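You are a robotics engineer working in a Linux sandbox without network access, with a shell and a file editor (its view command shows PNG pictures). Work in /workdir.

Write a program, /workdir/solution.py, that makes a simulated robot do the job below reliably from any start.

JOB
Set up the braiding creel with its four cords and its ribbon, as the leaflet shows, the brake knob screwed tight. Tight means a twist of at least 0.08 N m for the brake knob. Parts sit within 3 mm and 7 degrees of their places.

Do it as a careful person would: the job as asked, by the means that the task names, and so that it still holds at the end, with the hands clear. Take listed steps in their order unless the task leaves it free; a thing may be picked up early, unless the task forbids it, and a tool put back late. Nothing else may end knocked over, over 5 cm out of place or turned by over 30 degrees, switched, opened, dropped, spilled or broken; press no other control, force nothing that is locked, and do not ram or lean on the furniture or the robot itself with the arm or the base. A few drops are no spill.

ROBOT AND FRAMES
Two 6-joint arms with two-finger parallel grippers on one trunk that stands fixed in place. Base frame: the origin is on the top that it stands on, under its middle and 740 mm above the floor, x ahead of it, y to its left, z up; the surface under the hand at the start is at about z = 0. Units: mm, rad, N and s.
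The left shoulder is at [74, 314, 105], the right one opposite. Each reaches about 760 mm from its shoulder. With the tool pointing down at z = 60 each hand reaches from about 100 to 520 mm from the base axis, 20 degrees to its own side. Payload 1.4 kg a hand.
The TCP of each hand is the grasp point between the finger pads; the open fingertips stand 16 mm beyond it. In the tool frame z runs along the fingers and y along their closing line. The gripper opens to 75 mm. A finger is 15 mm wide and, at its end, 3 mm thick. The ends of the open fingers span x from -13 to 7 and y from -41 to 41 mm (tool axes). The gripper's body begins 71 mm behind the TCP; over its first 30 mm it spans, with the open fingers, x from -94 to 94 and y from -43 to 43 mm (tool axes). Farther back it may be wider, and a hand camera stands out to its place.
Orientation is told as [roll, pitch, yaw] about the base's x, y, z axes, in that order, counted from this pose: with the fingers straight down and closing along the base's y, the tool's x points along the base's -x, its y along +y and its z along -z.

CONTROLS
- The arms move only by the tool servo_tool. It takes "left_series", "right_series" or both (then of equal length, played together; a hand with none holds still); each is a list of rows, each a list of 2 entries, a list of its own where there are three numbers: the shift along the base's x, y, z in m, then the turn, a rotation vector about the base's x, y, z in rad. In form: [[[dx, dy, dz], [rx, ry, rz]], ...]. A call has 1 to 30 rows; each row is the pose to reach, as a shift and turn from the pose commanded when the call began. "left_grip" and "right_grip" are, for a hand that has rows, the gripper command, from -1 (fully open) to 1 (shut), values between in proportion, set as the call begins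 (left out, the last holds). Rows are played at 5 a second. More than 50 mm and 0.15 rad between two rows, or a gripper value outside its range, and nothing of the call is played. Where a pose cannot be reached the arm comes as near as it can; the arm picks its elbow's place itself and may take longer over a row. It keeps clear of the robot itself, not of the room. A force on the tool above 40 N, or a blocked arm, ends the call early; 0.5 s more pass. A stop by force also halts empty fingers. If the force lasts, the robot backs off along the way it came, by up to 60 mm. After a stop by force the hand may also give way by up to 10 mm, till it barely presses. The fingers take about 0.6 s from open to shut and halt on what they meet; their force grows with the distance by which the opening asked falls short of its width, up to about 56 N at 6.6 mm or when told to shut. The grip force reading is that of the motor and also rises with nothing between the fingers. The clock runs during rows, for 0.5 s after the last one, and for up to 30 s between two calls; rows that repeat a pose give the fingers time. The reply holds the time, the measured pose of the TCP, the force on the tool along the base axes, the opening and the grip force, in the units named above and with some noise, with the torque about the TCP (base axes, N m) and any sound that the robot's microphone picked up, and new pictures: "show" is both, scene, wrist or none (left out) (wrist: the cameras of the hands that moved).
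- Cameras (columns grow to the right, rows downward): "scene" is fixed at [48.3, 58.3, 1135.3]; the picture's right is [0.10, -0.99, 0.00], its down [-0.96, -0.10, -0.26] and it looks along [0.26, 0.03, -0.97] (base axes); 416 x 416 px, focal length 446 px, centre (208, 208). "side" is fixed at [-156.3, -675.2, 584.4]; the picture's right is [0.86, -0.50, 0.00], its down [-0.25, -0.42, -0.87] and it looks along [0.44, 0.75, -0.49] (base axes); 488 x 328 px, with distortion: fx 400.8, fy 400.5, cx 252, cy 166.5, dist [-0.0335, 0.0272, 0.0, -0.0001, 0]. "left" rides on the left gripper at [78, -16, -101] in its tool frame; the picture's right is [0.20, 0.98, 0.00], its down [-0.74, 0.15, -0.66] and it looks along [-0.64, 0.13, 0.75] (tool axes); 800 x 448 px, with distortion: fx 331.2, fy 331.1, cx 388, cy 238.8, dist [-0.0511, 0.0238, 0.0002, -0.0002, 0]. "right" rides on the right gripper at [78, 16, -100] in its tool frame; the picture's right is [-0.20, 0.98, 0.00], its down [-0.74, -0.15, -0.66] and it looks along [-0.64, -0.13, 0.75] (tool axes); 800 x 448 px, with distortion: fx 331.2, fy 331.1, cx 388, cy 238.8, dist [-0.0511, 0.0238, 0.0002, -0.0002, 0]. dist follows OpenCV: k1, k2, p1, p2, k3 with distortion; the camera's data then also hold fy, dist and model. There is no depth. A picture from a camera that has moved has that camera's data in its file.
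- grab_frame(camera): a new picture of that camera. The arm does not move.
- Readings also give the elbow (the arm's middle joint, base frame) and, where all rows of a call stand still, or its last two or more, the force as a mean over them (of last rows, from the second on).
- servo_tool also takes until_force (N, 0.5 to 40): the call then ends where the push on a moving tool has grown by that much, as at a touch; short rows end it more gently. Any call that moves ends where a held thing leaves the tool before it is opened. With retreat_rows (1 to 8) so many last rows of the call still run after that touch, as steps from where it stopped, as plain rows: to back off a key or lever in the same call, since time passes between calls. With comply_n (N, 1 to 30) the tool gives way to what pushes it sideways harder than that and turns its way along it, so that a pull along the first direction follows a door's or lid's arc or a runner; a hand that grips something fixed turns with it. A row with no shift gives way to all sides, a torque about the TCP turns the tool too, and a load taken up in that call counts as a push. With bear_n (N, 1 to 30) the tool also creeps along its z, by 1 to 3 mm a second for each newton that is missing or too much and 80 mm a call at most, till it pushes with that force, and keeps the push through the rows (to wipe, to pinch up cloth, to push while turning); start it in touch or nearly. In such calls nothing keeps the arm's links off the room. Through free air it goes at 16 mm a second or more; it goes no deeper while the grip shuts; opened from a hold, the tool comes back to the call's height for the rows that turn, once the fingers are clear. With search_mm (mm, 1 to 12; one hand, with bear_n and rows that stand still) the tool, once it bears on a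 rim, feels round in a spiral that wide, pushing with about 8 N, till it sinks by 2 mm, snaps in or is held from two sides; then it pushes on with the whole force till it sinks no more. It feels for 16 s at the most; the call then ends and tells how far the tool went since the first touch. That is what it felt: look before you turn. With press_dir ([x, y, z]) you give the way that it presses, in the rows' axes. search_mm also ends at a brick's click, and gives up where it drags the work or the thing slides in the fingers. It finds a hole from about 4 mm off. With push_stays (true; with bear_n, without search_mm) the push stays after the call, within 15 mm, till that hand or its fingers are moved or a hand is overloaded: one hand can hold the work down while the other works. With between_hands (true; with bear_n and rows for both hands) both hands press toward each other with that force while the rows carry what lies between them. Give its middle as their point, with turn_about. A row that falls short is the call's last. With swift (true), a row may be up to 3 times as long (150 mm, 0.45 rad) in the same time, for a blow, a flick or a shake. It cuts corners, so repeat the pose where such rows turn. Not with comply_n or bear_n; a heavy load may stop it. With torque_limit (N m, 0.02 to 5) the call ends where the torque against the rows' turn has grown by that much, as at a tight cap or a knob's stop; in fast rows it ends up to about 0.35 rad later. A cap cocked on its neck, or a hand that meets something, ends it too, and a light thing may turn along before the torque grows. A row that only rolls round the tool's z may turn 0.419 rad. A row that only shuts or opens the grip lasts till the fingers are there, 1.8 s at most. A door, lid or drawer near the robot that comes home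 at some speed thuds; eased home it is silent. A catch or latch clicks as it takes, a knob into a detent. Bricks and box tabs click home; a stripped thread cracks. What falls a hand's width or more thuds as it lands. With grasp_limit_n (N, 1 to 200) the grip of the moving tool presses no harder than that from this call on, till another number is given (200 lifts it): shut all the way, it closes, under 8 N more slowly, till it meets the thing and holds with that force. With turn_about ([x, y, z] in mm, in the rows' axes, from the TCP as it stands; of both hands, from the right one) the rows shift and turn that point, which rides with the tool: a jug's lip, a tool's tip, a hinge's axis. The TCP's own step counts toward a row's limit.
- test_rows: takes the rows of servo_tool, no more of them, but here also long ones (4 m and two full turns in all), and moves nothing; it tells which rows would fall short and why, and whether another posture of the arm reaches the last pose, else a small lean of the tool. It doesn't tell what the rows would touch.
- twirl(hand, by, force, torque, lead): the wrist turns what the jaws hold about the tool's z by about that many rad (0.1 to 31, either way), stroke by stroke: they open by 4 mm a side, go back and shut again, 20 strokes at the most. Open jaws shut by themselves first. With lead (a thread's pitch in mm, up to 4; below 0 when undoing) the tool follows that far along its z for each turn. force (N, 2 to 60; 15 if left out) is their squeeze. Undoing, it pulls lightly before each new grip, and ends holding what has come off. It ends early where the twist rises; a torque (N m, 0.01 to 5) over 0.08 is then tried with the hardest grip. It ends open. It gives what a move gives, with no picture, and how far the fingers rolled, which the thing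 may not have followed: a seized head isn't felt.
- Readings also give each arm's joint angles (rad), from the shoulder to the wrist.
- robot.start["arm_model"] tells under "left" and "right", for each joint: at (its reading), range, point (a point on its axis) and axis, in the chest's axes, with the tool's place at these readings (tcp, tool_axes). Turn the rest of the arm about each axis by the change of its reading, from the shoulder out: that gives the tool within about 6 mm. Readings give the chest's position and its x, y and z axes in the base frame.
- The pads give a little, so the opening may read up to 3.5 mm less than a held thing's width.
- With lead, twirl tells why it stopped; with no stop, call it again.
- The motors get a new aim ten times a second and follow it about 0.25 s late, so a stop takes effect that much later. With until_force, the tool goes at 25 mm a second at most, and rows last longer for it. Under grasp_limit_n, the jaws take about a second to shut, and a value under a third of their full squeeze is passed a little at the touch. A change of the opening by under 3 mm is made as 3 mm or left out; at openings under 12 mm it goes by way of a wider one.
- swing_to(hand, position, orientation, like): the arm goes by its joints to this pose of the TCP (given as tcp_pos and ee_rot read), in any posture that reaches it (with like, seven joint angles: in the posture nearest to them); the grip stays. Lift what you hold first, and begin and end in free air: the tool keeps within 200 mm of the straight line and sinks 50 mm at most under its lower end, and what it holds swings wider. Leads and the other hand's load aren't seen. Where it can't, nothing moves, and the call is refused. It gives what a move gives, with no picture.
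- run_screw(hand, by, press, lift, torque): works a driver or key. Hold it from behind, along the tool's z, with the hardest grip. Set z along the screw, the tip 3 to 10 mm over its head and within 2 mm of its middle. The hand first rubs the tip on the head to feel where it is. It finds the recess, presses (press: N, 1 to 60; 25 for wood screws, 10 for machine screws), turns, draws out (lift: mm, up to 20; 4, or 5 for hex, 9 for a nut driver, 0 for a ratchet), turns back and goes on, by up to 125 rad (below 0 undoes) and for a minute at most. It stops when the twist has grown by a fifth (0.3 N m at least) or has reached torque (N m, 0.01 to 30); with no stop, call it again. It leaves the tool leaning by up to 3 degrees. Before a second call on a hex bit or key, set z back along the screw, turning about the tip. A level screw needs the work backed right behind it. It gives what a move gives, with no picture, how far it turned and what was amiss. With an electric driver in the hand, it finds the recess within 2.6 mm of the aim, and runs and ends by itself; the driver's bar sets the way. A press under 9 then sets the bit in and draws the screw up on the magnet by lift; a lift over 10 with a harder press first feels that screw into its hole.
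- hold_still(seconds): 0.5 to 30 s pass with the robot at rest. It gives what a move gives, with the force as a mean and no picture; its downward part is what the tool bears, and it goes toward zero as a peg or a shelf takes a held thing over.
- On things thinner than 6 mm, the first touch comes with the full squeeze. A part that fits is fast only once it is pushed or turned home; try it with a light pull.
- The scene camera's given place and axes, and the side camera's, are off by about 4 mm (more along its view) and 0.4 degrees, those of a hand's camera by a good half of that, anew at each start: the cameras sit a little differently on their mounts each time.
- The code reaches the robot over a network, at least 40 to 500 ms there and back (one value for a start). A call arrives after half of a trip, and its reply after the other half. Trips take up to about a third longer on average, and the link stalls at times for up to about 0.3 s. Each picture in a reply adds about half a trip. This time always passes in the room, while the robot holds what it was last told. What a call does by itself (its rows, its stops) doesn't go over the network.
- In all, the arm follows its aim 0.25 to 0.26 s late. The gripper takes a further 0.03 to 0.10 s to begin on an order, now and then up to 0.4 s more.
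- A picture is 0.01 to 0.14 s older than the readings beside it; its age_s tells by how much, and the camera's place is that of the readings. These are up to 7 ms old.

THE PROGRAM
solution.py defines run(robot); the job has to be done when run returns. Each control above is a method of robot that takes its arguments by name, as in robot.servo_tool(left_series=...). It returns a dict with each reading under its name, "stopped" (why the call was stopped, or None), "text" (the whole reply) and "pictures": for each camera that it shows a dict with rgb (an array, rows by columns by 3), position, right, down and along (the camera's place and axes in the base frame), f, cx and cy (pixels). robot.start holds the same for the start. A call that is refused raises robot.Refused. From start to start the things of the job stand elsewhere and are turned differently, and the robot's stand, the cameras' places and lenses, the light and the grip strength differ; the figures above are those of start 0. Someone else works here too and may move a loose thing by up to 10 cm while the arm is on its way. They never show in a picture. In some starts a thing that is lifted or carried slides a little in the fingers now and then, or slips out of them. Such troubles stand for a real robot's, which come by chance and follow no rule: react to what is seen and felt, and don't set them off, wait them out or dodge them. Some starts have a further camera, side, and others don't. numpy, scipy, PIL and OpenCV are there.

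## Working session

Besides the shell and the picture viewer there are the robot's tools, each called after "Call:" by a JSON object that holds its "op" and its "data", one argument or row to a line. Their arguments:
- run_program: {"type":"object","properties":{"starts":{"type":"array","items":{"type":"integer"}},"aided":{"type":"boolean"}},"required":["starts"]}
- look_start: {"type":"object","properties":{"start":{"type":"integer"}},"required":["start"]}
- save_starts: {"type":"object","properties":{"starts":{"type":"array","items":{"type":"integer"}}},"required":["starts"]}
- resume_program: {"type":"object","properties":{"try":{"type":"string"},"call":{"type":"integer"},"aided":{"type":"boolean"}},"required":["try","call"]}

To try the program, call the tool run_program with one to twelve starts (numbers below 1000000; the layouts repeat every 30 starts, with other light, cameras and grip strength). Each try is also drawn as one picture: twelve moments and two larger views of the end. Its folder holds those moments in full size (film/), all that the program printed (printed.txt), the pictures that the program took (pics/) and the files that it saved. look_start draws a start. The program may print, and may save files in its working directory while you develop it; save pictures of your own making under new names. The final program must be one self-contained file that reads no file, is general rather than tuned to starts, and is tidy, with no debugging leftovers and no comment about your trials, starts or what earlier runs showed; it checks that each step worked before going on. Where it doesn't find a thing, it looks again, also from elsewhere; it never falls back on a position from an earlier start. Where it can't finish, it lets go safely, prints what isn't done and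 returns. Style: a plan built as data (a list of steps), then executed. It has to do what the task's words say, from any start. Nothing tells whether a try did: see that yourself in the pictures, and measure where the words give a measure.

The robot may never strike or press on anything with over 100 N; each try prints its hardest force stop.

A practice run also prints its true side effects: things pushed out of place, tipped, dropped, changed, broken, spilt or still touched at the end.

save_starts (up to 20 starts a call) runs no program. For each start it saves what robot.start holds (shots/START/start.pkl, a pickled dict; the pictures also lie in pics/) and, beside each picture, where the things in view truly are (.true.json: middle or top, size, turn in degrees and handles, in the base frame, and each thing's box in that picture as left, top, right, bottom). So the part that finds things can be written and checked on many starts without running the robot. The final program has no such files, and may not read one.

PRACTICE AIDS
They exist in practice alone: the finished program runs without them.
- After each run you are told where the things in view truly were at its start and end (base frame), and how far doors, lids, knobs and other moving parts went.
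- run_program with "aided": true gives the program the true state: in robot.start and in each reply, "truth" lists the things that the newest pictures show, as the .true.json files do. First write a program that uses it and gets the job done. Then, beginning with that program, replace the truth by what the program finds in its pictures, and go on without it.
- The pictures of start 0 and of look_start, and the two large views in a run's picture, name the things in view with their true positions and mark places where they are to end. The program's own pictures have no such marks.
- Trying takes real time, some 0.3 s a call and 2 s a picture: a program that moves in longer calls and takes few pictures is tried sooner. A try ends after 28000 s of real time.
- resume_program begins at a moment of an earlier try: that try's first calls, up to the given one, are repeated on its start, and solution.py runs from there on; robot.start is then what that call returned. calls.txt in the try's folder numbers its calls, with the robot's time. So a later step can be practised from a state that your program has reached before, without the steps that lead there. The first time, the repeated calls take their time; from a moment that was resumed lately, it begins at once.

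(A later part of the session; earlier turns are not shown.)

```bash
cd /workdir; ls; wc -l src/*; cat build.sh; cat last.sh seg.sh
```

```text
ba.py
ba2.py
bak
build.sh
cal.pkl
cal2.pkl
collect.py
dev.py
devtail.py
e1.py
e2.py
e3.py
e4.py
e5.py
e6.py
e7.py
e8.py
e9.py
g.pkl
ins.py
last.sh
mk9.py
mkstate.py
montage.py
pics
plot.py
replay.py
runs
seg.sh
shots
show.py
solution.py
src
start0
state.py
t1.py
t10.py
t11.py
t12.py
t13.py
t14.py
t15.py
t16.py
t17.py
t18.py
t19.py
t2.py
t20.py
t21.py
t22.py
t23.py
t24.py
t25.py
t26.py
t27.py
t28.py
t29.py
t3.py
t30.py
t31.py
t32.py
t33.py
t34.py
t35.py
t36.py
t4.py
t5.py
t6.py
t7.py
t8.py
t9.py
tr.py
tt.py
v
vlib.py
xc.py
xlib.py
   86 src/a_head.py
  137 src/b_shapes.py
  146 src/c_models.py
  193 src/d_view.py
  204 src/e_search.py
  241 src/f_arm.py
  100 src/g_bench.py
  251 src/h_plan.py
  356 src/i_work.py
 1714 total
#!/bin/bash
# build.sh            -> final program;  build.sh dev [extra.py ...] -> with logging tail
cd /workdir
if [ -z "$1" ]; then cat src/*.py > solution.py; else shift; cat src/*.py "$@" devtail.py > solution.py; fi
python -c "compile(open('solution.py').read(),'s','exec')" && wc -l solution.py
#!/bin/bash
cat $(ls -d /workdir/runs/${1}*|tail -1)/dev.txt | sed 's/np.float64//g; s/  */ /g'
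#!/bin/bash
# seg.sh RUN from to : log lines between two call numbers, shortened
./last.sh $1 | python -c "
import sys,re
a,b=int(sys.argv[1]),int(sys.argv[2]); n=0
for l in sys.stdin:
    m=re.search(r'#(\d+)',l)
    if m: n=int(m.group(1))
    if a<=n<=b:
        l=re.sub(r' M \[[^\]]*\]','',l); l=re.sub(r'w ([\d.]+) [-\d.]+',r'w\1',l); l=l.replace('locate ','loc ').replace('cord bobbin','bo').replace('ribbon bobbin','ri').replace('spindle','sp').replace('[ ','[').replace(' ]',']').replace(',','')
        l=re.sub(r'\[([-\d.]+ [-\d.]+ [-\d.]+) ([-\d.]+) ([-\d.]+) ([-\d.]+)\]',lambda m:'[%s|%d %d %d]'%(m.group(1),*[round(float(x)) for x in m.groups()[1:]]),l)
        print(l.strip()[:170])
" $2 $3
```

```bash
cd /workdir; cat src/a_head.py src/b_shapes.py src/c_models.py
```

```text
"""Sets up the braiding creel as its leaflet shows.

The arms' readings are a few degrees off, so every fine move is guided by the hand's camera:
edge models of the creel, of the parts and of the fingers are fitted to its pictures.
Lengths are in mm, angles in rad, poses are 4 x 4 matrices in the creel's frame:
its origin is on the table under the middle of the base, x runs along the base, z up.
"""
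from contextlib import suppress
from copy import copy
from dataclasses import dataclass
from functools import cache
from itertools import accumulate, product

import cv2
import numpy as np
from scipy import ndimage
from scipy.spatial import ConvexHull
from scipy.spatial.transform import Rotation

X, Y, Z = np.eye(3)
TOOL_DOWN = np.diag([-1.0, 1.0, -1.0])


class Trouble(Exception):
    """A step did not work out."""


# ---------------------------------------------------------------- poses

def unit(v):
    return v / np.maximum(np.linalg.norm(v, axis=-1, keepdims=True), 1e-9)


def cross(a, b):
    return a[..., [1, 2, 0]] * b[..., [2, 0, 1]] - a[..., [2, 0, 1]] * b[..., [1, 2, 0]]


def turn(rotvec):
    return cv2.Rodrigues(np.asarray(rotvec, float))[0]


def turn_of(R):
    return Rotation.from_matrix(R).as_rotvec()


def turn_onto(a, b):
    """The shortest turn that takes the direction a to b."""
    return turn(unit(cross(a, b)) * np.arccos(np.clip(a @ b, -1, 1)))


def pose(p=(0, 0, 0), R=np.eye(3)):
    T = np.eye(4)
    T[:3, :3], T[:3, 3] = R, p
    return T


def inverse(T):
    return pose(-T[:3, 3] @ T[:3, :3], T[:3, :3].T)


def apply(T, points):
    return np.asarray(points) @ T[:3, :3].T + T[:3, 3]


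def nudged(T, twist):
    """T shifted by twist[:3] and turned about its own origin by twist[3:]."""
    return pose(T[:3, 3] + twist[:3], turn(twist[3:]) @ T[:3, :3])


def gap(T, T0):
    """The twist that nudges T0 to T."""
    return np.r_[T[:3, 3] - T0[:3, 3], turn_of(T[:3, :3] @ T0[:3, :3].T)]


def raised(T, height):
    return pose(height * Z) @ T


def stride(T, T0):
    """The size of a move in mm, a turn counting as its arc at 200 mm."""
    return np.linalg.norm(gap(T, T0) * np.repeat([1, 200], 3))


def leaning(heading, tilt):
    """A tool that points down, its fingers leant by tilt toward the heading."""
    return turn(heading * Z) @ turn(-tilt * Y) @ TOOL_DOWN
# ---------------------------------------------------------------- shapes

def stitches(a, b):
    """Points a millimetre apart from a to b, each followed by the line's direction."""
    n = max(int(np.linalg.norm(b - a)), 1)
    return np.c_[a + np.outer((np.arange(n) + 0.5) / n, b - a), np.tile(unit(b - a), (n, 1))]


class Shape:
    """Convex solids (for hiding and clearance) and the edges that show in a picture."""

    def __init__(self, swell=-0.2):
        self.solids, self.walls, self.creases, self.swell = [], [], np.zeros((0, 6)), swell
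        self.low, self.high = np.full(3, np.inf), np.full(3, -np.inf)
        self.middle, self.reach = np.zeros(3), 0.0

    def enclose(self, corners):
        self.low, self.high = np.minimum(self.low, corners.min(axis=0)), np.maximum(self.high, corners.max(axis=0))
        self.middle, self.reach = (self.low + self.high) / 2, np.linalg.norm(self.high - self.low) / 2
        return self

    def hull(self, corners):
        corners = np.array(corners, float)
        self.solids.append((np.unique(ConvexHull(corners).equations.round(5), axis=0), None))
        return self.enclose(corners)

    def block(self, xs, ys, zs):
        return self.hull([(x, y, z) for x in xs for y in ys for z in zs])

    def line(self, *points):
        points = np.array(points, float)
        self.creases = np.vstack([self.creases, *map(stitches, points[:-1], points[1:])])
        return self

    def frame(self, xs, ys, z):
        (x0, x1), (y0, y1) = xs, ys
        return self.line((x0, y0, z), (x1, y0, z), (x1, y1, z), (x0, y1, z), (x0, y0, z))

    def ring(self, radius, z, at=(0, 0)):
        a = np.linspace(0, 2 * np.pi, int(2 * np.pi * radius), endpoint=False)
        c, s = np.cos(a), np.sin(a)
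        ring = np.c_[at[0] + radius * c, at[1] + radius * s, z + 0 * a, -s, c, 0 * a]
        self.creases = np.vstack([self.creases, ring])
        return self

    def drum(self, radius, z0, z1, at=(0, 0), rims=(0, 1), wall=True):
        self.solids.append((np.array([(0, 0, 1, -z1), (0, 0, -1, z0)], float), (np.array(at), radius)))
        self.enclose(np.array([(at[0] - radius, at[1] - radius, z0), (at[0] + radius, at[1] + radius, z1)]))
        if wall:
            self.walls.append((np.array(at, float), radius, z0, z1))
        for end in rims:
            self.ring(radius, (z0, z1)[end], at)
        return self

    def edges(self, eye, angle):
        """Points along the edges, about that angle apart as seen from the eye, and their tangents."""
        edges = [self.creases]
        for at, radius, z0, z1 in self.walls:
            dx, dy = eye[:2] - at
            half = np.arccos(min(radius / np.hypot(dx, dy), 1))
            for a in np.arctan2(dy, dx) + np.array([-half, half]):
                xy = at + radius * np.array([np.cos(a), np.sin(a)])
                edges.append(stitches(np.r_[xy, z0], np.r_[xy, z1]))
        edges = np.vstack(edges)
        share = np.minimum(1 / (angle * np.linalg.norm(edges[:, :3] - eye, axis=1)), 1)
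        edges = edges[np.diff(np.floor(np.cumsum(share)), prepend=0) > 0]
        return edges[:, :3], edges[:, 3:]

    def hides(self, points, eye, swell):
        """Which points lie behind the solids, these being swollen by that much."""
        rays, hidden = unit(eye - points), np.zeros(len(points), bool)
        near = np.linalg.norm(cross(points - self.middle, rays), axis=1) < self.reach + swell + 1
        if not near.any():
            return hidden
        p, d = points[near], rays[near]
        far = np.linalg.norm(eye - p, axis=1)
        for planes, round_ in self.solids:
            rate = d @ planes[:, :3].T + 1e-9
            t = (swell - p @ planes[:, :3].T - planes[:, 3]) / rate
            enter = np.where(rate < 0, t, 0).max(axis=1)
            leave = np.where(rate > 0, t, far[:, None]).min(axis=1)
            if round_:
                o, a = p[:, :2] - round_[0], (d[:, :2] ** 2).sum(axis=1) + 1e-9
                b = (o * d[:, :2]).sum(axis=1)
                root = np.sqrt(np.maximum(b * b - a * ((o * o).sum(axis=1) - (round_[1] + swell) ** 2), 0))
                enter, leave = np.maximum(enter, (-b - root) / a), np.minimum(leave, (root - b) / a)
            hidden[near] |= leave > enter + 0.01
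        return hidden

    def distance(self, points):
        """The distance of each point from the solids (a little short near corners)."""
        least = np.full(len(points), np.inf)
        for planes, round_ in self.solids:
            out = (points @ planes[:, :3].T + planes[:, 3]).max(axis=1)
            if round_:
                side = np.linalg.norm(points[:, :2] - round_[0], axis=1) - round_[1]
                out = np.where((out > 0) & (side > 0), np.hypot(out, side), np.maximum(out, side))
            least = np.minimum(least, out)
        return least


class Body:
    """A shape at a pose."""

    def __init__(self, shape, T):
        self.shape, self.T = shape, T

    @property
    def p(self):
        return self.T[:3, 3]

    @property
    def axis(self):
        return self.T[:3, 2]

    @property
    def middle(self):
        return apply(self.T, self.shape.middle)

    def hides(self, points, eye, swell):
        back = inverse(self.T)
        return self.shape.hides(apply(back, points), apply(back, eye), swell)

    def distance(self, points):
        return self.shape.distance(apply(inverse(self.T), points))


def clearance(points, bodies, enough=30.0):
    """The least distance from the points to the bodies, as far as it is under enough."""
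    for body in bodies:
        local = apply(inverse(body.T), points)
        local = local[((local > body.shape.low - enough) & (local < body.shape.high + enough)).all(axis=1)]
        if len(local):
            enough = min(enough, body.shape.distance(local).min())
    return enough




# ---------------------------------------------------------------- the creel, its parts and the hand

BOARD_TOP, RACK_TOP, HOLDER_TOP, PLATE_TOP, RAIL_TOP = 9.0, 25.3, 22.9, 33.0, 47.0
BOARD, BLUE = ((-160, 160), (-500, 380)), ((-156.5, 156.5), (-496.3, 376.3))
PLATE, RAIL = ((-139.6, 139.6), (-69.7, 69.7)), ((-61.3, 61.3), (-62.6, -41.4))
RACK, HOLDER = ((20.4, 131), (119.7, 220.4)), ((58.5, 81.7), (-398.7, -271.3))
RACK_HOLES = [(x, y) for x in (40, 110) for y in (140, 200)]
HOLES = [(112, -12), (66, 40), (-66, 40), (-112, -12)]
POST, SLOT = (0, 15), (0, -52)
COMB_STORE = pose((*np.mean(HOLDER, axis=1), BOARD_TOP), turn(np.pi / 2 * Z))


def board_shape():
    """The work board with the spindles' rack and the comb's holder on it."""
    shape = Shape().block(*BOARD, (-20, BOARD_TOP)).frame(*BLUE, BOARD_TOP)
    for sides, top in ((RACK, RACK_TOP), (HOLDER, HOLDER_TOP)):
        shape.block(*sides, (BOARD_TOP, top)).frame(*sides, top)
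    shape.frame(*HOLDER, BOARD_TOP + 0.3)
    for at in RACK_HOLES:
        shape.ring(5.4, RACK_TOP, at)
    return shape


def base_shape():
    """The creel's base: a plate with four holes, a slotted rail and a post with a stud."""
    shape = Shape().block(*PLATE, (BOARD_TOP, PLATE_TOP)).frame(*PLATE, PLATE_TOP)
    for at in HOLES:
        shape.ring(5.3, PLATE_TOP, at)
    shape.block(*RAIL, (PLATE_TOP, RAIL_TOP)).frame(*RAIL, RAIL_TOP)
    shape.frame((-55.2, 55.2), (SLOT[1] - 5.8, SLOT[1] + 5.8), RAIL_TOP)
    shape.drum(11.6, PLATE_TOP, 65, POST, rims=(0,)).drum(17.8, 72, 72.8, POST, rims=(1,), wall=False)
    return shape.drum(4, 73, 111.7, POST, rims=(1,))


def fixtures():
    return [Body(shape, np.eye(4)) for shape in (board_shape(), base_shape())]


def leaflet_shape():
    """The leaflet, which leans back from its foot, and the room behind it."""
    shape = Shape().hull([(x, y, z) for y in (-210, 210) for x, z in ((0, 0), (0, 5), (150, 262), (190, 0))])
    return shape.line((150, -210, 262), (0, -210, 5), (0, 210, 5), (150, 210, 262))


def comb_shape():
    faces, end = (-3.8, 3.8), 54.8
    shape = Shape().block((-end, end), faces, (0, 35)).frame((-end, end), faces, 0.2)
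    for side, y in product((-1, 1), faces):
        shape.line((side * end, y, 0.2), (side * end, y, 35), (side * end, 0, 35))
    for tooth in ((7.8, 20.5), (25.5, 37.7), (43, end)):
        for xs in np.outer((-1, 1), tooth):
            shape.block(xs, faces, (35, 53.8)).frame(xs, faces, 53.8)
            for x, y in product(xs, faces):
                shape.line((x, y, 35), (x, y, 53.8))
    return shape


def turned(*drums, bore=None):
    """A round part: each drum is its radius, its two heights, the rims that show and whether its wall does."""
    shape = Shape()
    for radius, z0, z1, rims, wall in drums:
        shape.drum(radius, z0, z1, rims=rims, wall=wall)
    return shape.ring(bore, shape.high[2]) if bore else shape


@dataclass(eq=False)
class Kind:
    name: str
    count: int
    shape: Shape
    pinches: tuple      # where it may be pinched, the best first: x, z and its width there
    tint: tuple         # lightness, red over green and green over blue, as logarithms, beside the board's
    rests: tuple        # how it may lie other than upright: its tilt in degrees and the height of its middle

    @property
    def reversible(self):
        return self in (RIBBON, DISC, BOBBIN)


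RIBBON = Kind("ribbon bobbin", 1, turned((27.9, 0.3, 1, (1,), False), (25.6, 1, 17, (), True),
                                         (27.9, 17, 17.8, (1,), False), bore=4.8),
              ((0, 8, 56),), (-0.5, 1.35, 0.2), ((20, 16), (50, 27), (90, 28)))
DISC = Kind("brake disc", 1, turned((18.8, 1.1, 10.2, (0, 1), True), bore=4.8),
            ((0, 6, 38),), (-1.1, 0.15, 0.14), ((20, 11), (50, 18), (90, 19)))
KNOB = Kind("brake knob", 1, turned((10.8, 0.2, 7, (0,), True), (15.7, 7, 19, (0,), True),
                                    (13.9, 19, 20.7, (1,), False)),
            ((0, 13, 32),), (-0.1, 0.3, 1.0), ((25, 14), (55, 15), (90, 16), (155, 15), (180, 10.5)))
SPINDLE = Kind("spindle", 4, turned((4.9, 1.5, 16, (0,), True), (11.9, 16, 25.6, (0, 1), True),
                                    (4.9, 25.6, 82.4, (0,), True), (3.9, 82.4, 83.6, (1,), False)),
               ((0, 62, 10), (0, 46, 10), (0, 20, 24), (0, 3, 10)), (0.15, 0.28, 0.45), ((63, 23), (98, 10)))
BOBBIN = Kind("cord bobbin", 4, turned((22, 0.1, 3.3, (0, 1), False), (21.2, 3.3, 45.6, (), True),
                                       (22, 45.6, 49.4, (0, 1), False), bore=6.2),
              ((0, 33, 44),), (0.15, 0.22, 0.35), ((20, 30), (90, 22)))
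COMB = Kind("comb", 1, comb_shape(), ((-31, 28, 8), (0, 28, 8)), (0.15, 0.18, 0.25), ())
KINDS = (COMB, RIBBON, KNOB, DISC, BOBBIN, SPINDLE)


class Part(Body):
    def __init__(self, kind, T):
        super().__init__(kind.shape, T)
        self.kind, self.seat, self.flat = kind, None, True


PINCH = np.array([-2.0, 0, 8])      # the middle of the fingertips' pads in the tool frame
FINGER = np.array([(15, -9, 2.5), (-12, -26, 7.5), (-42, -50, 20), (-62, -94, 26), (-72, -94, 26)])  # z, back, thick
MOUNTS = {side: pose((78.2, -16.2 * sign, -101.3), Rotation.from_matrix(
    [[0.203 * sign, -0.739, -0.643], [0.979, 0.153 * sign, 0.133 * sign], [0, -0.657, 0.754]]).as_matrix())
    for side, sign in (("left", 1), ("right", -1))}


@cache
def hand_shape(width):
    """The fingers at that opening and the gripper's body, in the tool frame."""
    shape = Shape(swell=2.5).block((-94, 6), (-50, 50), (-85, -60))
    for side in (-1, 1):
        for ends in zip(FINGER, FINGER[1:]):
            shape.hull([(x, side * (width / 2 + y), z)
                        for z, back, thick in ends for x in (back, 6.5) for y in (0, thick)])
    return shape


@cache
def hand_points(width):
    """Points all over the fingers, the gripper's body, its motor and its camera."""
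    points = []
    for z in np.arange(15, -62, -6.0):
        back, thick = (np.interp(-z, -FINGER[:, 0], FINGER[:, column]) for column in (1, 2))
        points += [(x, side * (width / 2 + y), z) for x in np.linspace(back, 7, int(3 - back / 10))
                   for y in (0, thick) for side in (-1, 1)]
    points += product(np.linspace(-94, 7, 9), np.linspace(-50, 50, 9), [-60])
    points += product((-94, -44, 7), (-50, 0, 50), [-90])
    points += product((-78, -44, -10), (-32, 0, 32), (-130, -170, -210))
    points += product((70, 86, 102), (-36, -18, 0, 18, 36), (-88, -125))
    points += product((25, 40, 55), (-16, 0, 16), [-115])
    return np.array(points, float)


def finger_edges(width):
    shape = Shape()
    for side in (-1, 1):
        for line in ([(6.4, 2.4, 14.1), (7.9, 5.4, -9.2)], [(7.9, 5.4, -12.2), (8.7, 20.2, -50)],
                     [(6.4, 2.4, 14.1), (6.4, 0, 14.1), (-5.5, 0, 14.4), (-25.5, 0, -12), (-40.3, 0, -35)]):
            shape.line(*[(x, side * (width / 2 + y), z) for x, y, z in line])
    return shape
```

```bash
cd /workdir; cat src/d_view.py src/e_search.py
```

```text
# ---------------------------------------------------------------- pictures and edge fitting

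def blurred(image, sigma):
    return cv2.GaussianBlur(image, (0, 0), sigma)


def sample(image, uv):
    """Bilinear lookup of an array of pixel positions."""
    flat = np.asarray(uv, np.float32).reshape(-1, 2)
    padded = np.pad(flat, ((0, 512 - len(flat) % 512), (0, 0))).reshape(-1, 512, 2)
    got = cv2.remap(image, padded, None, cv2.INTER_LINEAR, borderMode=cv2.BORDER_CONSTANT)
    return got.reshape(-1, *image.shape[2:])[:len(flat)].reshape(*uv.shape[:-1], *image.shape[2:])


class View:
    """A picture with its camera's pose T, and the hand that rides with that camera."""

    def __init__(self, picture):
        axes = np.array([picture["right"], picture["down"], picture["along"]]).T
        self.T = pose(picture["position"], Rotation.from_matrix(axes).as_matrix())
        self.focal = np.array([picture["f"], picture.get("fy", picture["f"])])
        self.centre = np.array([picture["cx"], picture["cy"]]) - 0.5
        self.dist = np.array(picture.get("dist", np.zeros(5)), float)
        self.size = np.array(picture["rgb"].shape[1::-1])
        self.riders, self.placed = [], False
        self.rgb = rgb = blurred(picture["rgb"].astype(np.float32), 0.8)
        r, g, b = cv2.split(rgb)
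        colours = cv2.merge([(r + g + b) / 3, r - b, g - (r + b) / 2])
        self.slopes = np.dstack([cv2.Sobel(colours, -1, *d, scale=1 / 8) for d in ((1, 0), (0, 1))])
        self.slopes /= blurred(rgb.max(axis=2), 4)[..., None] + 25
        r, g, b = cv2.split(np.log(rgb + 10))
        self.tints = cv2.merge([(r + g + b) / 3, r - g, g - b])

    @property
    def p(self):
        return self.T[:3, 3]

    def project(self, points):
        v = (points - self.p) @ self.T[:3, :3]
        xy = np.clip(v[..., :2] / np.maximum(v[..., 2:], 1), -3, 3)
        x, y = xy[..., :1], xy[..., 1:]
        k1, k2, p1, p2, k3 = self.dist
        r2 = x * x + y * y
        bent = xy * (1 + r2 * (k1 + r2 * (k2 + r2 * k3)) + 2 * p1 * y + 2 * p2 * x) + r2 * [p2, p1]
        return bent * self.focal + self.centre

    def rays(self, uv):
        """The directions of these pixels in the camera's frame."""
        xy = cv2.undistortPoints(((uv - self.centre) / self.focal)[:, None], np.eye(3), self.dist)[:, 0]
        return unit(np.c_[xy, np.ones(len(xy))])

    def inside(self, uv, border=3):
        return ((uv > border) & (uv < self.size - 1 - border)).all(axis=-1)

    def sees(self, points, others, own=None):
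        """Which points are in the picture and behind none of the bodies, nor behind the hand."""
        seen = self.inside(self.project(points))
        covers = [(b, -0.2 if b is own else b.shape.swell) for b in others]
        covers += [(Body(shape, self.T @ T), shape.swell) for shape, T in self.riders]
        for body, swell in covers:
            if seen.any():
                seen[seen] = ~body.hides(points[seen], self.p, swell)
        return seen

    def outline(self, body, others=(), pixels=4.0):
        """The body's visible edge points, their pixels and the edges' normals in the picture."""
        points, tangents = body.shape.edges(apply(inverse(body.T), self.p), pixels / self.focal[0])
        points, tangents = apply(body.T, points), tangents @ body.T[:3, :3].T
        seen = self.sees(points, [body] + [b for b in others if b is not body], body)
        points, uv = points[seen], self.project(points[seen])
        along = unit(self.project(points + 0.2 * tangents[seen]) - uv)
        return points, uv, along[:, ::-1] * [1, -1]

    def strength(self, uv, normals):
        """How strongly the colour changes across the normals rather than along the edges."""
        g = sample(self.slopes, uv)
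        nx, ny = normals[..., :1], normals[..., 1:]
        across = np.linalg.norm(g[..., :3] * nx + g[..., 3:] * ny, axis=-1)
        along = np.linalg.norm(g[..., :3] * ny - g[..., 3:] * nx, axis=-1)
        return np.maximum(across - 0.7 * along, 0)

    def crossings(self, uv, normals, span):
        """The edges met within span pixels along each normal: their offsets and weights."""
        steps = np.arange(-span, span + 0.1, 0.5)
        s = self.strength(uv[:, None] + steps[:, None] * normals[:, None], normals[:, None])
        left, mid, right = s[:, :-2], s[:, 1:-1], s[:, 2:]
        offsets = steps[1:-1] + 0.25 * (right - left) / np.maximum(2 * mid - left - right, 1e-6)
        weights = np.where((mid > left) & (mid >= right), mid ** 2 / (mid ** 2 + 0.03 ** 2), 0)
        weights *= np.sqrt(mid / (mid.max(axis=1, keepdims=True) + 1e-6))
        best = np.argsort(-weights, axis=1)[:, :5]
        return np.take_along_axis(offsets, best, 1), np.take_along_axis(weights, best, 1)

    def support(self, bodies, others):
        """How many of the bodies' visible edge points the picture bears out, and how many there are."""
        borne = count = 0
        for body in bodies:
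            _, uv, normals = self.outline(body, others)
            if len(uv):
                offsets, weights = self.crossings(uv, normals, 3)
                borne, count = borne + (weights * (np.abs(offsets) < 1.5)).max(axis=1).sum(), count + len(uv)
        return np.array([borne, count])

    def share(self, body, others):
        """The share of a body's visible edges that the picture bears out."""
        borne, count = self.support([body], others)
        return borne / (count + 5)


def firmness(mm, rad):
    """The information matrix of a pose that is known to these standard deviations."""
    return np.diag(1 / np.r_[np.broadcast_to(mm, 3), np.broadcast_to(rad, 3)] ** 2)


def fit(pairs, free, others=(), blurs=(6, 3, 1.5, 0.8), guesses=()):
    """Moves the free views and bodies until the edges of each (view, body) pair lie on the picture's.

    free maps each of them to the firmness of its present pose; guesses may pair some of them
    with another pose to search from. Returns their covariances.
    """
    slot = {m: slice(6 * i, 6 * i + 6) for i, m in enumerate(free)}
    start = {m: m.T for m in free}
    prior = np.zeros((6 * len(free),) * 2)
    for m in free:
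        prior[slot[m], slot[m]] = free[m]
    for m, T in guesses:
        m.T = T
    normal = prior
    for blur in blurs:
        rows, offsets, weights = [], [], []
        for view, body in pairs:
            points, uv, normals = view.outline(body, others)
            if len(points) == 0:
                continue
            pull = np.stack([((view.project(points + 0.1 * e) - uv) * normals).sum(axis=1) / 0.1
                             for e in (X, Y, Z)], axis=1)
            row = np.zeros((len(points), len(prior)))
            for m, sign in ((body, 1), (view, -1)):
                if m in free:
                    row[:, slot[m]] = sign * np.c_[pull, cross(points - m.p, pull)]
            found = view.crossings(uv, normals, np.ceil(2.5 * blur + 1))
            rows.append(row), offsets.append(found[0]), weights.append(found[1])
        if not rows:
            break
        rows, offsets, weights = np.vstack(rows), np.vstack(offsets), np.vstack(weights)
        moved = np.concatenate([gap(m.T, start[m]) for m in free])
        step = np.zeros(len(prior))
        for _ in range(8):
            like = weights * np.exp(-0.5 * ((offsets - (rows @ step)[:, None]) / blur) ** 2)
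            like /= (like.sum(axis=1, keepdims=True) + 0.15) * (blur + 0.4) ** 2
            normal = prior + rows.T @ (rows * like.sum(axis=1)[:, None])
            step = np.linalg.solve(normal, rows.T @ (like * offsets).sum(axis=1) - prior @ moved)
        for m in free:
            m.T = nudged(m.T, step[slot[m]])
    spread = np.linalg.inv(normal)
    return {m: spread[slot[m], slot[m]] for m in free}




def match_board(view, spread, seed=0):
    """The camera pose, within that covariance of the view's, that best explains the board's blue."""
    eye, cell, origin = view.p, 4.0, (100, 165)
    face = np.zeros((300, 200), np.float32)

    def paint(xs, ys, heights, value):
        corners = np.array([(x, y, z) for x in xs for y in ys for z in heights], float)
        flat = eye[:2] + (corners - eye)[:, :2] * ((BOARD_TOP - eye[2]) / (corners[:, 2:] - eye[2]))
        cv2.fillConvexPoly(face, cv2.convexHull((flat / cell + origin).round().astype(np.int32)), value)

    paint(*BLUE, [BOARD_TOP], 1)
    paint(*PLATE, [BOARD_TOP, PLATE_TOP], 0)
    paint(*RACK, [BOARD_TOP, RACK_TOP], 0)
    step = view.size[0] // 80
    uv = np.mgrid[4:view.size[0] - 4:step, 4:view.size[1] - 4:step].reshape(2, -1).T.astype(float)
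    rays = view.rays(uv)
    clear = view.sees(apply(view.T, 160 * rays), [])
    rays = rays[clear].astype(np.float32)
    blue = -sample(cv2.blur(view.tints, (step, step)), uv[clear])[:, 1:].sum(axis=1)
    blue = np.tanh((blue - np.mean(np.percentile(blue, (25, 93)))) / 0.2)
    root, rng = np.linalg.cholesky(spread), np.random.default_rng(seed)
    mean, scatter = np.zeros(6), 2 * np.eye(6)
    for blur in np.geomspace(8, 1.2, 18):
        pattern = blurred(face, blur) - blurred(face, 8 + 2 * blur)
        draws = rng.multivariate_normal(mean, scatter, 200)
        cameras = np.array([nudged(view.T, root @ d) for d in draws], np.float32)
        ways, eyes = rays @ cameras[:, :3, :3].transpose(0, 2, 1), cameras[:, None, :3, 3]
        hits = eyes[..., :2] + ways[..., :2] * (BOARD_TOP - eyes[..., 2:]) / np.minimum(ways[..., 2:], -1e-3)
        expected = sample(pattern, hits / cell + origin)
        scores = (expected * blue).sum(axis=1) / (np.linalg.norm(expected, axis=1) + 1)
        best = draws[np.argsort(0.002 * scores.max() * (draws ** 2).sum(axis=1) - scores)[:25]]
        scatter = 0.3 * scatter + 0.7 * (best - mean).T @ (best - mean) / len(best)
        mean = best.mean(axis=0)
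    return nudged(view.T, root @ mean)
# ---------------------------------------------------------------- searching pictures for parts

TABLE = ((-230, 240), (-570, 500))
RESTING = firmness((5, 5, 0.2), (0.002, 0.002, 0.05))


def ground(xy):
    """The height of what a loose part would rest on at these places."""
    height = np.zeros(len(xy))
    for sides, top in ((BOARD, BOARD_TOP), (RACK, RACK_TOP), (PLATE, PLATE_TOP)):
        low, high = np.transpose(sides)
        height[((xy > low) & (xy < high)).all(axis=1)] = top
    return height


def flipped(kind, T):
    """The pose with the part's ends exchanged."""
    return T @ pose(2 * kind.shape.middle, turn(np.pi * X))


def apart(kind, T, other):
    """How far apart the ends of a part are at two poses."""
    ends = kind.shape.middle + np.outer((-0.5, 0.5), (X if kind is COMB else Z) * (kind.shape.high - kind.shape.low))
    a, b = apply(T, ends), apply(other, ends)
    return min(np.abs(a - b).max(), np.abs(a - b[::-1]).max() if kind.reversible or kind is COMB else np.inf)


def lying(kind, xy, azimuth):
    """The pose of a round part on its side, its thickest place over xy."""
    way, radius = np.array([np.cos(azimuth), np.sin(azimuth)]), kind.shape.high[0]
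    under, under_tip = ground(np.array([xy, xy + 57 * way]))
    thickest, slope = (25, (under + radius - under_tip - 4.9) / 57.5) if kind is SPINDLE else (kind.shape.middle[2], 0)
    return pose((*xy, under + radius), turn(azimuth * Z) @ turn((np.pi / 2 + slope) * Y)) @ pose(-thickest * Z)


def resting_poses(part):
    """The poses near the part's own in which it stands or lies flat on something."""
    kind, xy = part.kind, part.middle[:2]
    if abs(part.axis[2]) < 0.6 and kind is not COMB:
        xy = apply(part.T, 25 * Z)[:2] if kind is SPINDLE else xy
        poses = [lying(kind, xy, np.arctan2(part.axis[1], part.axis[0]))]
        if kind is SPINDLE:
            return poses
    else:
        poses = []
    heights = {ground(xy[None])[0]} | {z for z in (0, BOARD_TOP) if abs(part.p[2] - z) < 4}
    poses += [pose((*xy, z), turn(np.arctan2(part.T[1, 0], part.T[0, 0]) * Z)) for z in heights]
    return poses + [flipped(KNOB, T) for T in poses if kind is KNOB]


@cache
def templates(kind):
    """For each 10 degrees from its axis, points and tangents of the edges that show of a part, about its middle."""
    shape, found = kind.shape, []
    for angle in np.radians(np.arange(0, 181, 10)):
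        eye = shape.middle + 350 * np.array([0.001, np.sin(angle), np.cos(angle)])
        points, tangents = shape.edges(eye, 0.002)
        length = np.linalg.norm(cross(tangents, unit(eye - points)), axis=1)
        length *= ~shape.hides(points, eye, -0.2) & ((kind is not COMB) | (points[:, 2] > 34))
        picks = np.searchsorted(np.cumsum(length), (np.arange(40) + 0.5) / 40 * length.sum())
        found.append(np.vstack([points[picks] - shape.middle, tangents[picks]]))
    return np.array(found, np.float32)


def core(kind):
    """Points well inside a part, about its middle."""
    if kind is SPINDLE:
        return np.outer((-25, -10, 10, 25), Z)
    if kind is COMB:
        return np.outer((-49, -14, 14, 49), X) + 10 * Z
    return 0.6 * kind.shape.high[0] * np.array([X, Y, -X, -Y])


class Search:
    """Rates many poses of a part at once by those edges and colours that nothing known explains."""

    def __init__(self, views, known):
        self.views, self.known, self.grain, self.open = views, [], {}, {}
        for view in views:
            gx, gy = view.slopes[..., :3], view.slopes[..., 3:]
            grain = np.dstack([(gx * gx - gy * gy).sum(axis=2), 2 * (gx * gy).sum(axis=2)])
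            self.grain[view] = grain / (blurred((view.slopes ** 2).sum(axis=2), 2.5)[..., None] + 0.015 ** 2)
            uv = np.mgrid[2:view.size[0]:4, 2:view.size[1]:4].T.astype(float)
            clear = view.sees(apply(view.T, 160 * view.rays(uv.reshape(-1, 2))), []).reshape(uv.shape[:2])
            self.open[view] = cv2.resize(clear.astype(np.float32), tuple(view.size))
        for body in known:
            self.explain(body)

    def explain(self, body):
        self.known.append(body)
        for view, mask in self.open.items():
            uv = view.outline(body, self.known, 1.5)[1].round().astype(np.int32)
            for spot in uv.tolist():
                cv2.circle(mask, spot, 2, 0, -1)
            if isinstance(body, Part) and len(uv) > 2:
                cv2.fillConvexPoly(mask, cv2.convexHull(uv), 0)

    def layers(self, kind, blur):
        """For each view an image of how well the colours suit the kind and one of the edges, each with its mask."""
        tint, layers = np.array(kind.tint, np.float32), []
        spread = np.r_[0.7, 0.09 + 0.15 * tint[1:]].astype(np.float32)
        for view, mask in self.open.items():
            like = np.exp(-0.5 * (((view.tints - tint) / spread) ** 2).sum(axis=2))
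            edges = blurred(self.grain[view] * mask[..., None], blur) * (0.3 + 0.3 * blur)
            layers.append((view, np.dstack([like * mask, mask]), np.dstack([edges, mask])))
        return layers

    @staticmethod
    def rate(kind, layers, middles, frames):
        """A mark from 0 to about 1 for each place of the part's middle; a frame's rows are the part's axes."""
        total, weight = np.zeros(len(middles)), np.full(len(middles), 0.5)
        for view, likeness, edges in layers:
            centre = view.project(middles)
            seen = np.flatnonzero(view.inside(centre))
            way, R = view.p - middles[seen], frames[seen]
            R[:, 0] = unit(R[:, 0] * (way * R[:, 1]).sum(axis=1)[:, None] if kind is COMB else cross(way, R[:, 2]))
            R[:, 1] = cross(R[:, 2], R[:, 0])
            angles = np.degrees(np.arccos(np.clip((unit(way) * R[:, 2]).sum(axis=1), -1, 1)))
            centre = centre[seen, None].astype(np.float32)
            to_pixels = (view.project(middles[seen, None] + R) - centre).astype(np.float32)
            colour = sample(likeness, centre + core(kind) @ to_pixels).sum(axis=1)
            marks = templates(kind)[(angles / 10).round().astype(int)] @ to_pixels
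            got, u, v = sample(edges, centre + marks[:, :40]), marks[:, 40:, 0], marks[:, 40:, 1]
            agreement = (got[..., 0] * (v * v - u * u) - got[..., 1] * 2 * u * v) / (u * u + v * v + 1e-6)
            worth = np.minimum(view.focal[0] / np.linalg.norm(way, axis=1), 1) ** 2
            total[seen] += worth * agreement.mean(axis=1) * (colour[:, 0] + 0.05) / (colour[:, 1] + 0.15)
            weight[seen] += worth * got[..., 2].mean(axis=1)
        return total / weight

    def scan(self, kind, area):
        """The best few of a grid of resting poses, as middles and frames."""
        xy = np.mgrid[slice(*area[0], 5.0), slice(*area[1], 5.0)].reshape(2, -1).T
        layers, found, kept = self.layers(kind, 2.5), [], []
        for tilt, height in ((0, kind.shape.middle[2]), *kind.rests):
            places = np.c_[xy, ground(xy) + height]
            if kind is SPINDLE and tilt == 0:
                places = np.vstack([places, np.c_[RACK_HOLES + HOLES, [52] * 4 + [59] * 4]])
            sums = sum(sample(blurred(likeness, 1.5), view.project(places)) for view, likeness, _ in layers)
            places = places[sums[:, 0] > 0.3 * sums[:, 1] + 0.1]
            step = 15 if kind is COMB else 360 if tilt % 180 == 0 else 15 if kind is SPINDLE else 45
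            for azimuth in np.radians(np.arange(0, 180 if kind is COMB else 360, step)):
                R = (turn(azimuth * Z) @ turn(np.radians(tilt) * X)).T
                marks = self.rate(kind, layers, places, np.tile(R, (len(places), 1, 1)))
                found += [(marks[i], places[i], R) for i in np.argsort(-marks)[:200]]
        for _, place, R in sorted(found, key=lambda f: -f[0]):
            if len(kept) < 60 and all(np.linalg.norm(place - p) + 15 * np.linalg.norm(R - Q) > 14 for p, Q in kept):
                kept.append((place, R))
        return kept

    def candidates(self, kind, area):
        """The likeliest poses of such a part within the area, the best first."""
        kept, rng = self.scan(kind, area), np.random.default_rng(0)
        if not kept:
            return []
        middles, frames = map(np.array, zip(*kept))
        for blur in (2.5, 1.2):
            layers = self.layers(kind, blur)
            for size in blur * np.geomspace(1.2, 0.4, 5):
                steps = np.vstack([np.zeros(6), size * rng.normal(size=(29, 6))])
                places = middles + steps[:, None, :3]
                turns = frames @ Rotation.from_rotvec(steps[:, 3:] / kind.shape.reach).as_matrix()[:, None]
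                marks = self.rate(kind, layers, places.reshape(-1, 3), turns.reshape(-1, 3, 3)).reshape(30, -1)
                marks -= places[..., 2] < np.abs(turns[..., 2, 2]) * kind.shape.middle[2]
                best = marks.argmax(axis=0), np.arange(len(middles))
                middles, frames, marks = places[best], turns[best], marks[best]
        return [pose(middles[i], frames[i].T) @ pose(-kind.shape.middle) for i in np.argsort(-marks) if marks[i] > 0.06]

    def credit(self, part):
        """The share of the part's edges that the views bear out; none where it would be inside something."""
        borne, count = sum(view.support([part], self.known) for view in self.views)
        return borne / (count + 20) * (clearance(apply(part.T, core(part.kind) + part.shape.middle), self.known) > 1)

    def fitted(self, kind, T, firm):
        part = Part(kind, T)
        fit([(view, part) for view in self.views], {part: firm}, self.known, (3, 2, 1.2, 0.8))
        return part

    def sunk(self, part):
        """How far the part would reach into the table or into something known."""
        points = apply(part.T, part.shape.creases[::3, :3])
        return -min(clearance(points, self.known, 0), points[:, 2].min())

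    def settled(self, kind, T):
        """The part near T: resting flat, unless another pose fits clearly better."""
        free = self.fitted(kind, T, firmness(4, 0.15))
        options = [free] + [self.fitted(kind, T, RESTING) for T in resting_poses(free)]
        doubts = [0.08 + 0.15 * (free.axis[2] > 0.975) + 0.03 * max(self.sunk(free) - 3, 0)] + [0] * len(options)
        part = options[np.argmax([self.credit(p) - d - 0.05 * (p.axis[2] < 0.9) for p, d in zip(options, doubts)])]
        part.flat = part is not free
        if part.axis[2] < -0.1 and kind.reversible:
            part.T = flipped(kind, part.T)
        return part

    def leads(self, kind, count, area=TABLE, likely=()):
        """That many finds that may be such a part, and those at the likely poses, the best first."""
        leads = [self.fitted(kind, T, firmness((1, 1, 3), 0.01)) for T in likely]
        tried = [lead.T for lead in leads if self.credit(lead) > 0.55]
        for T in self.candidates(kind, area):
            if len(tried) < count and all(apart(kind, T, other) > 15 for other in tried):
                tried.append(T)
                leads.append(self.settled(kind, T))
        return sorted(leads, key=self.credit, reverse=True)
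```

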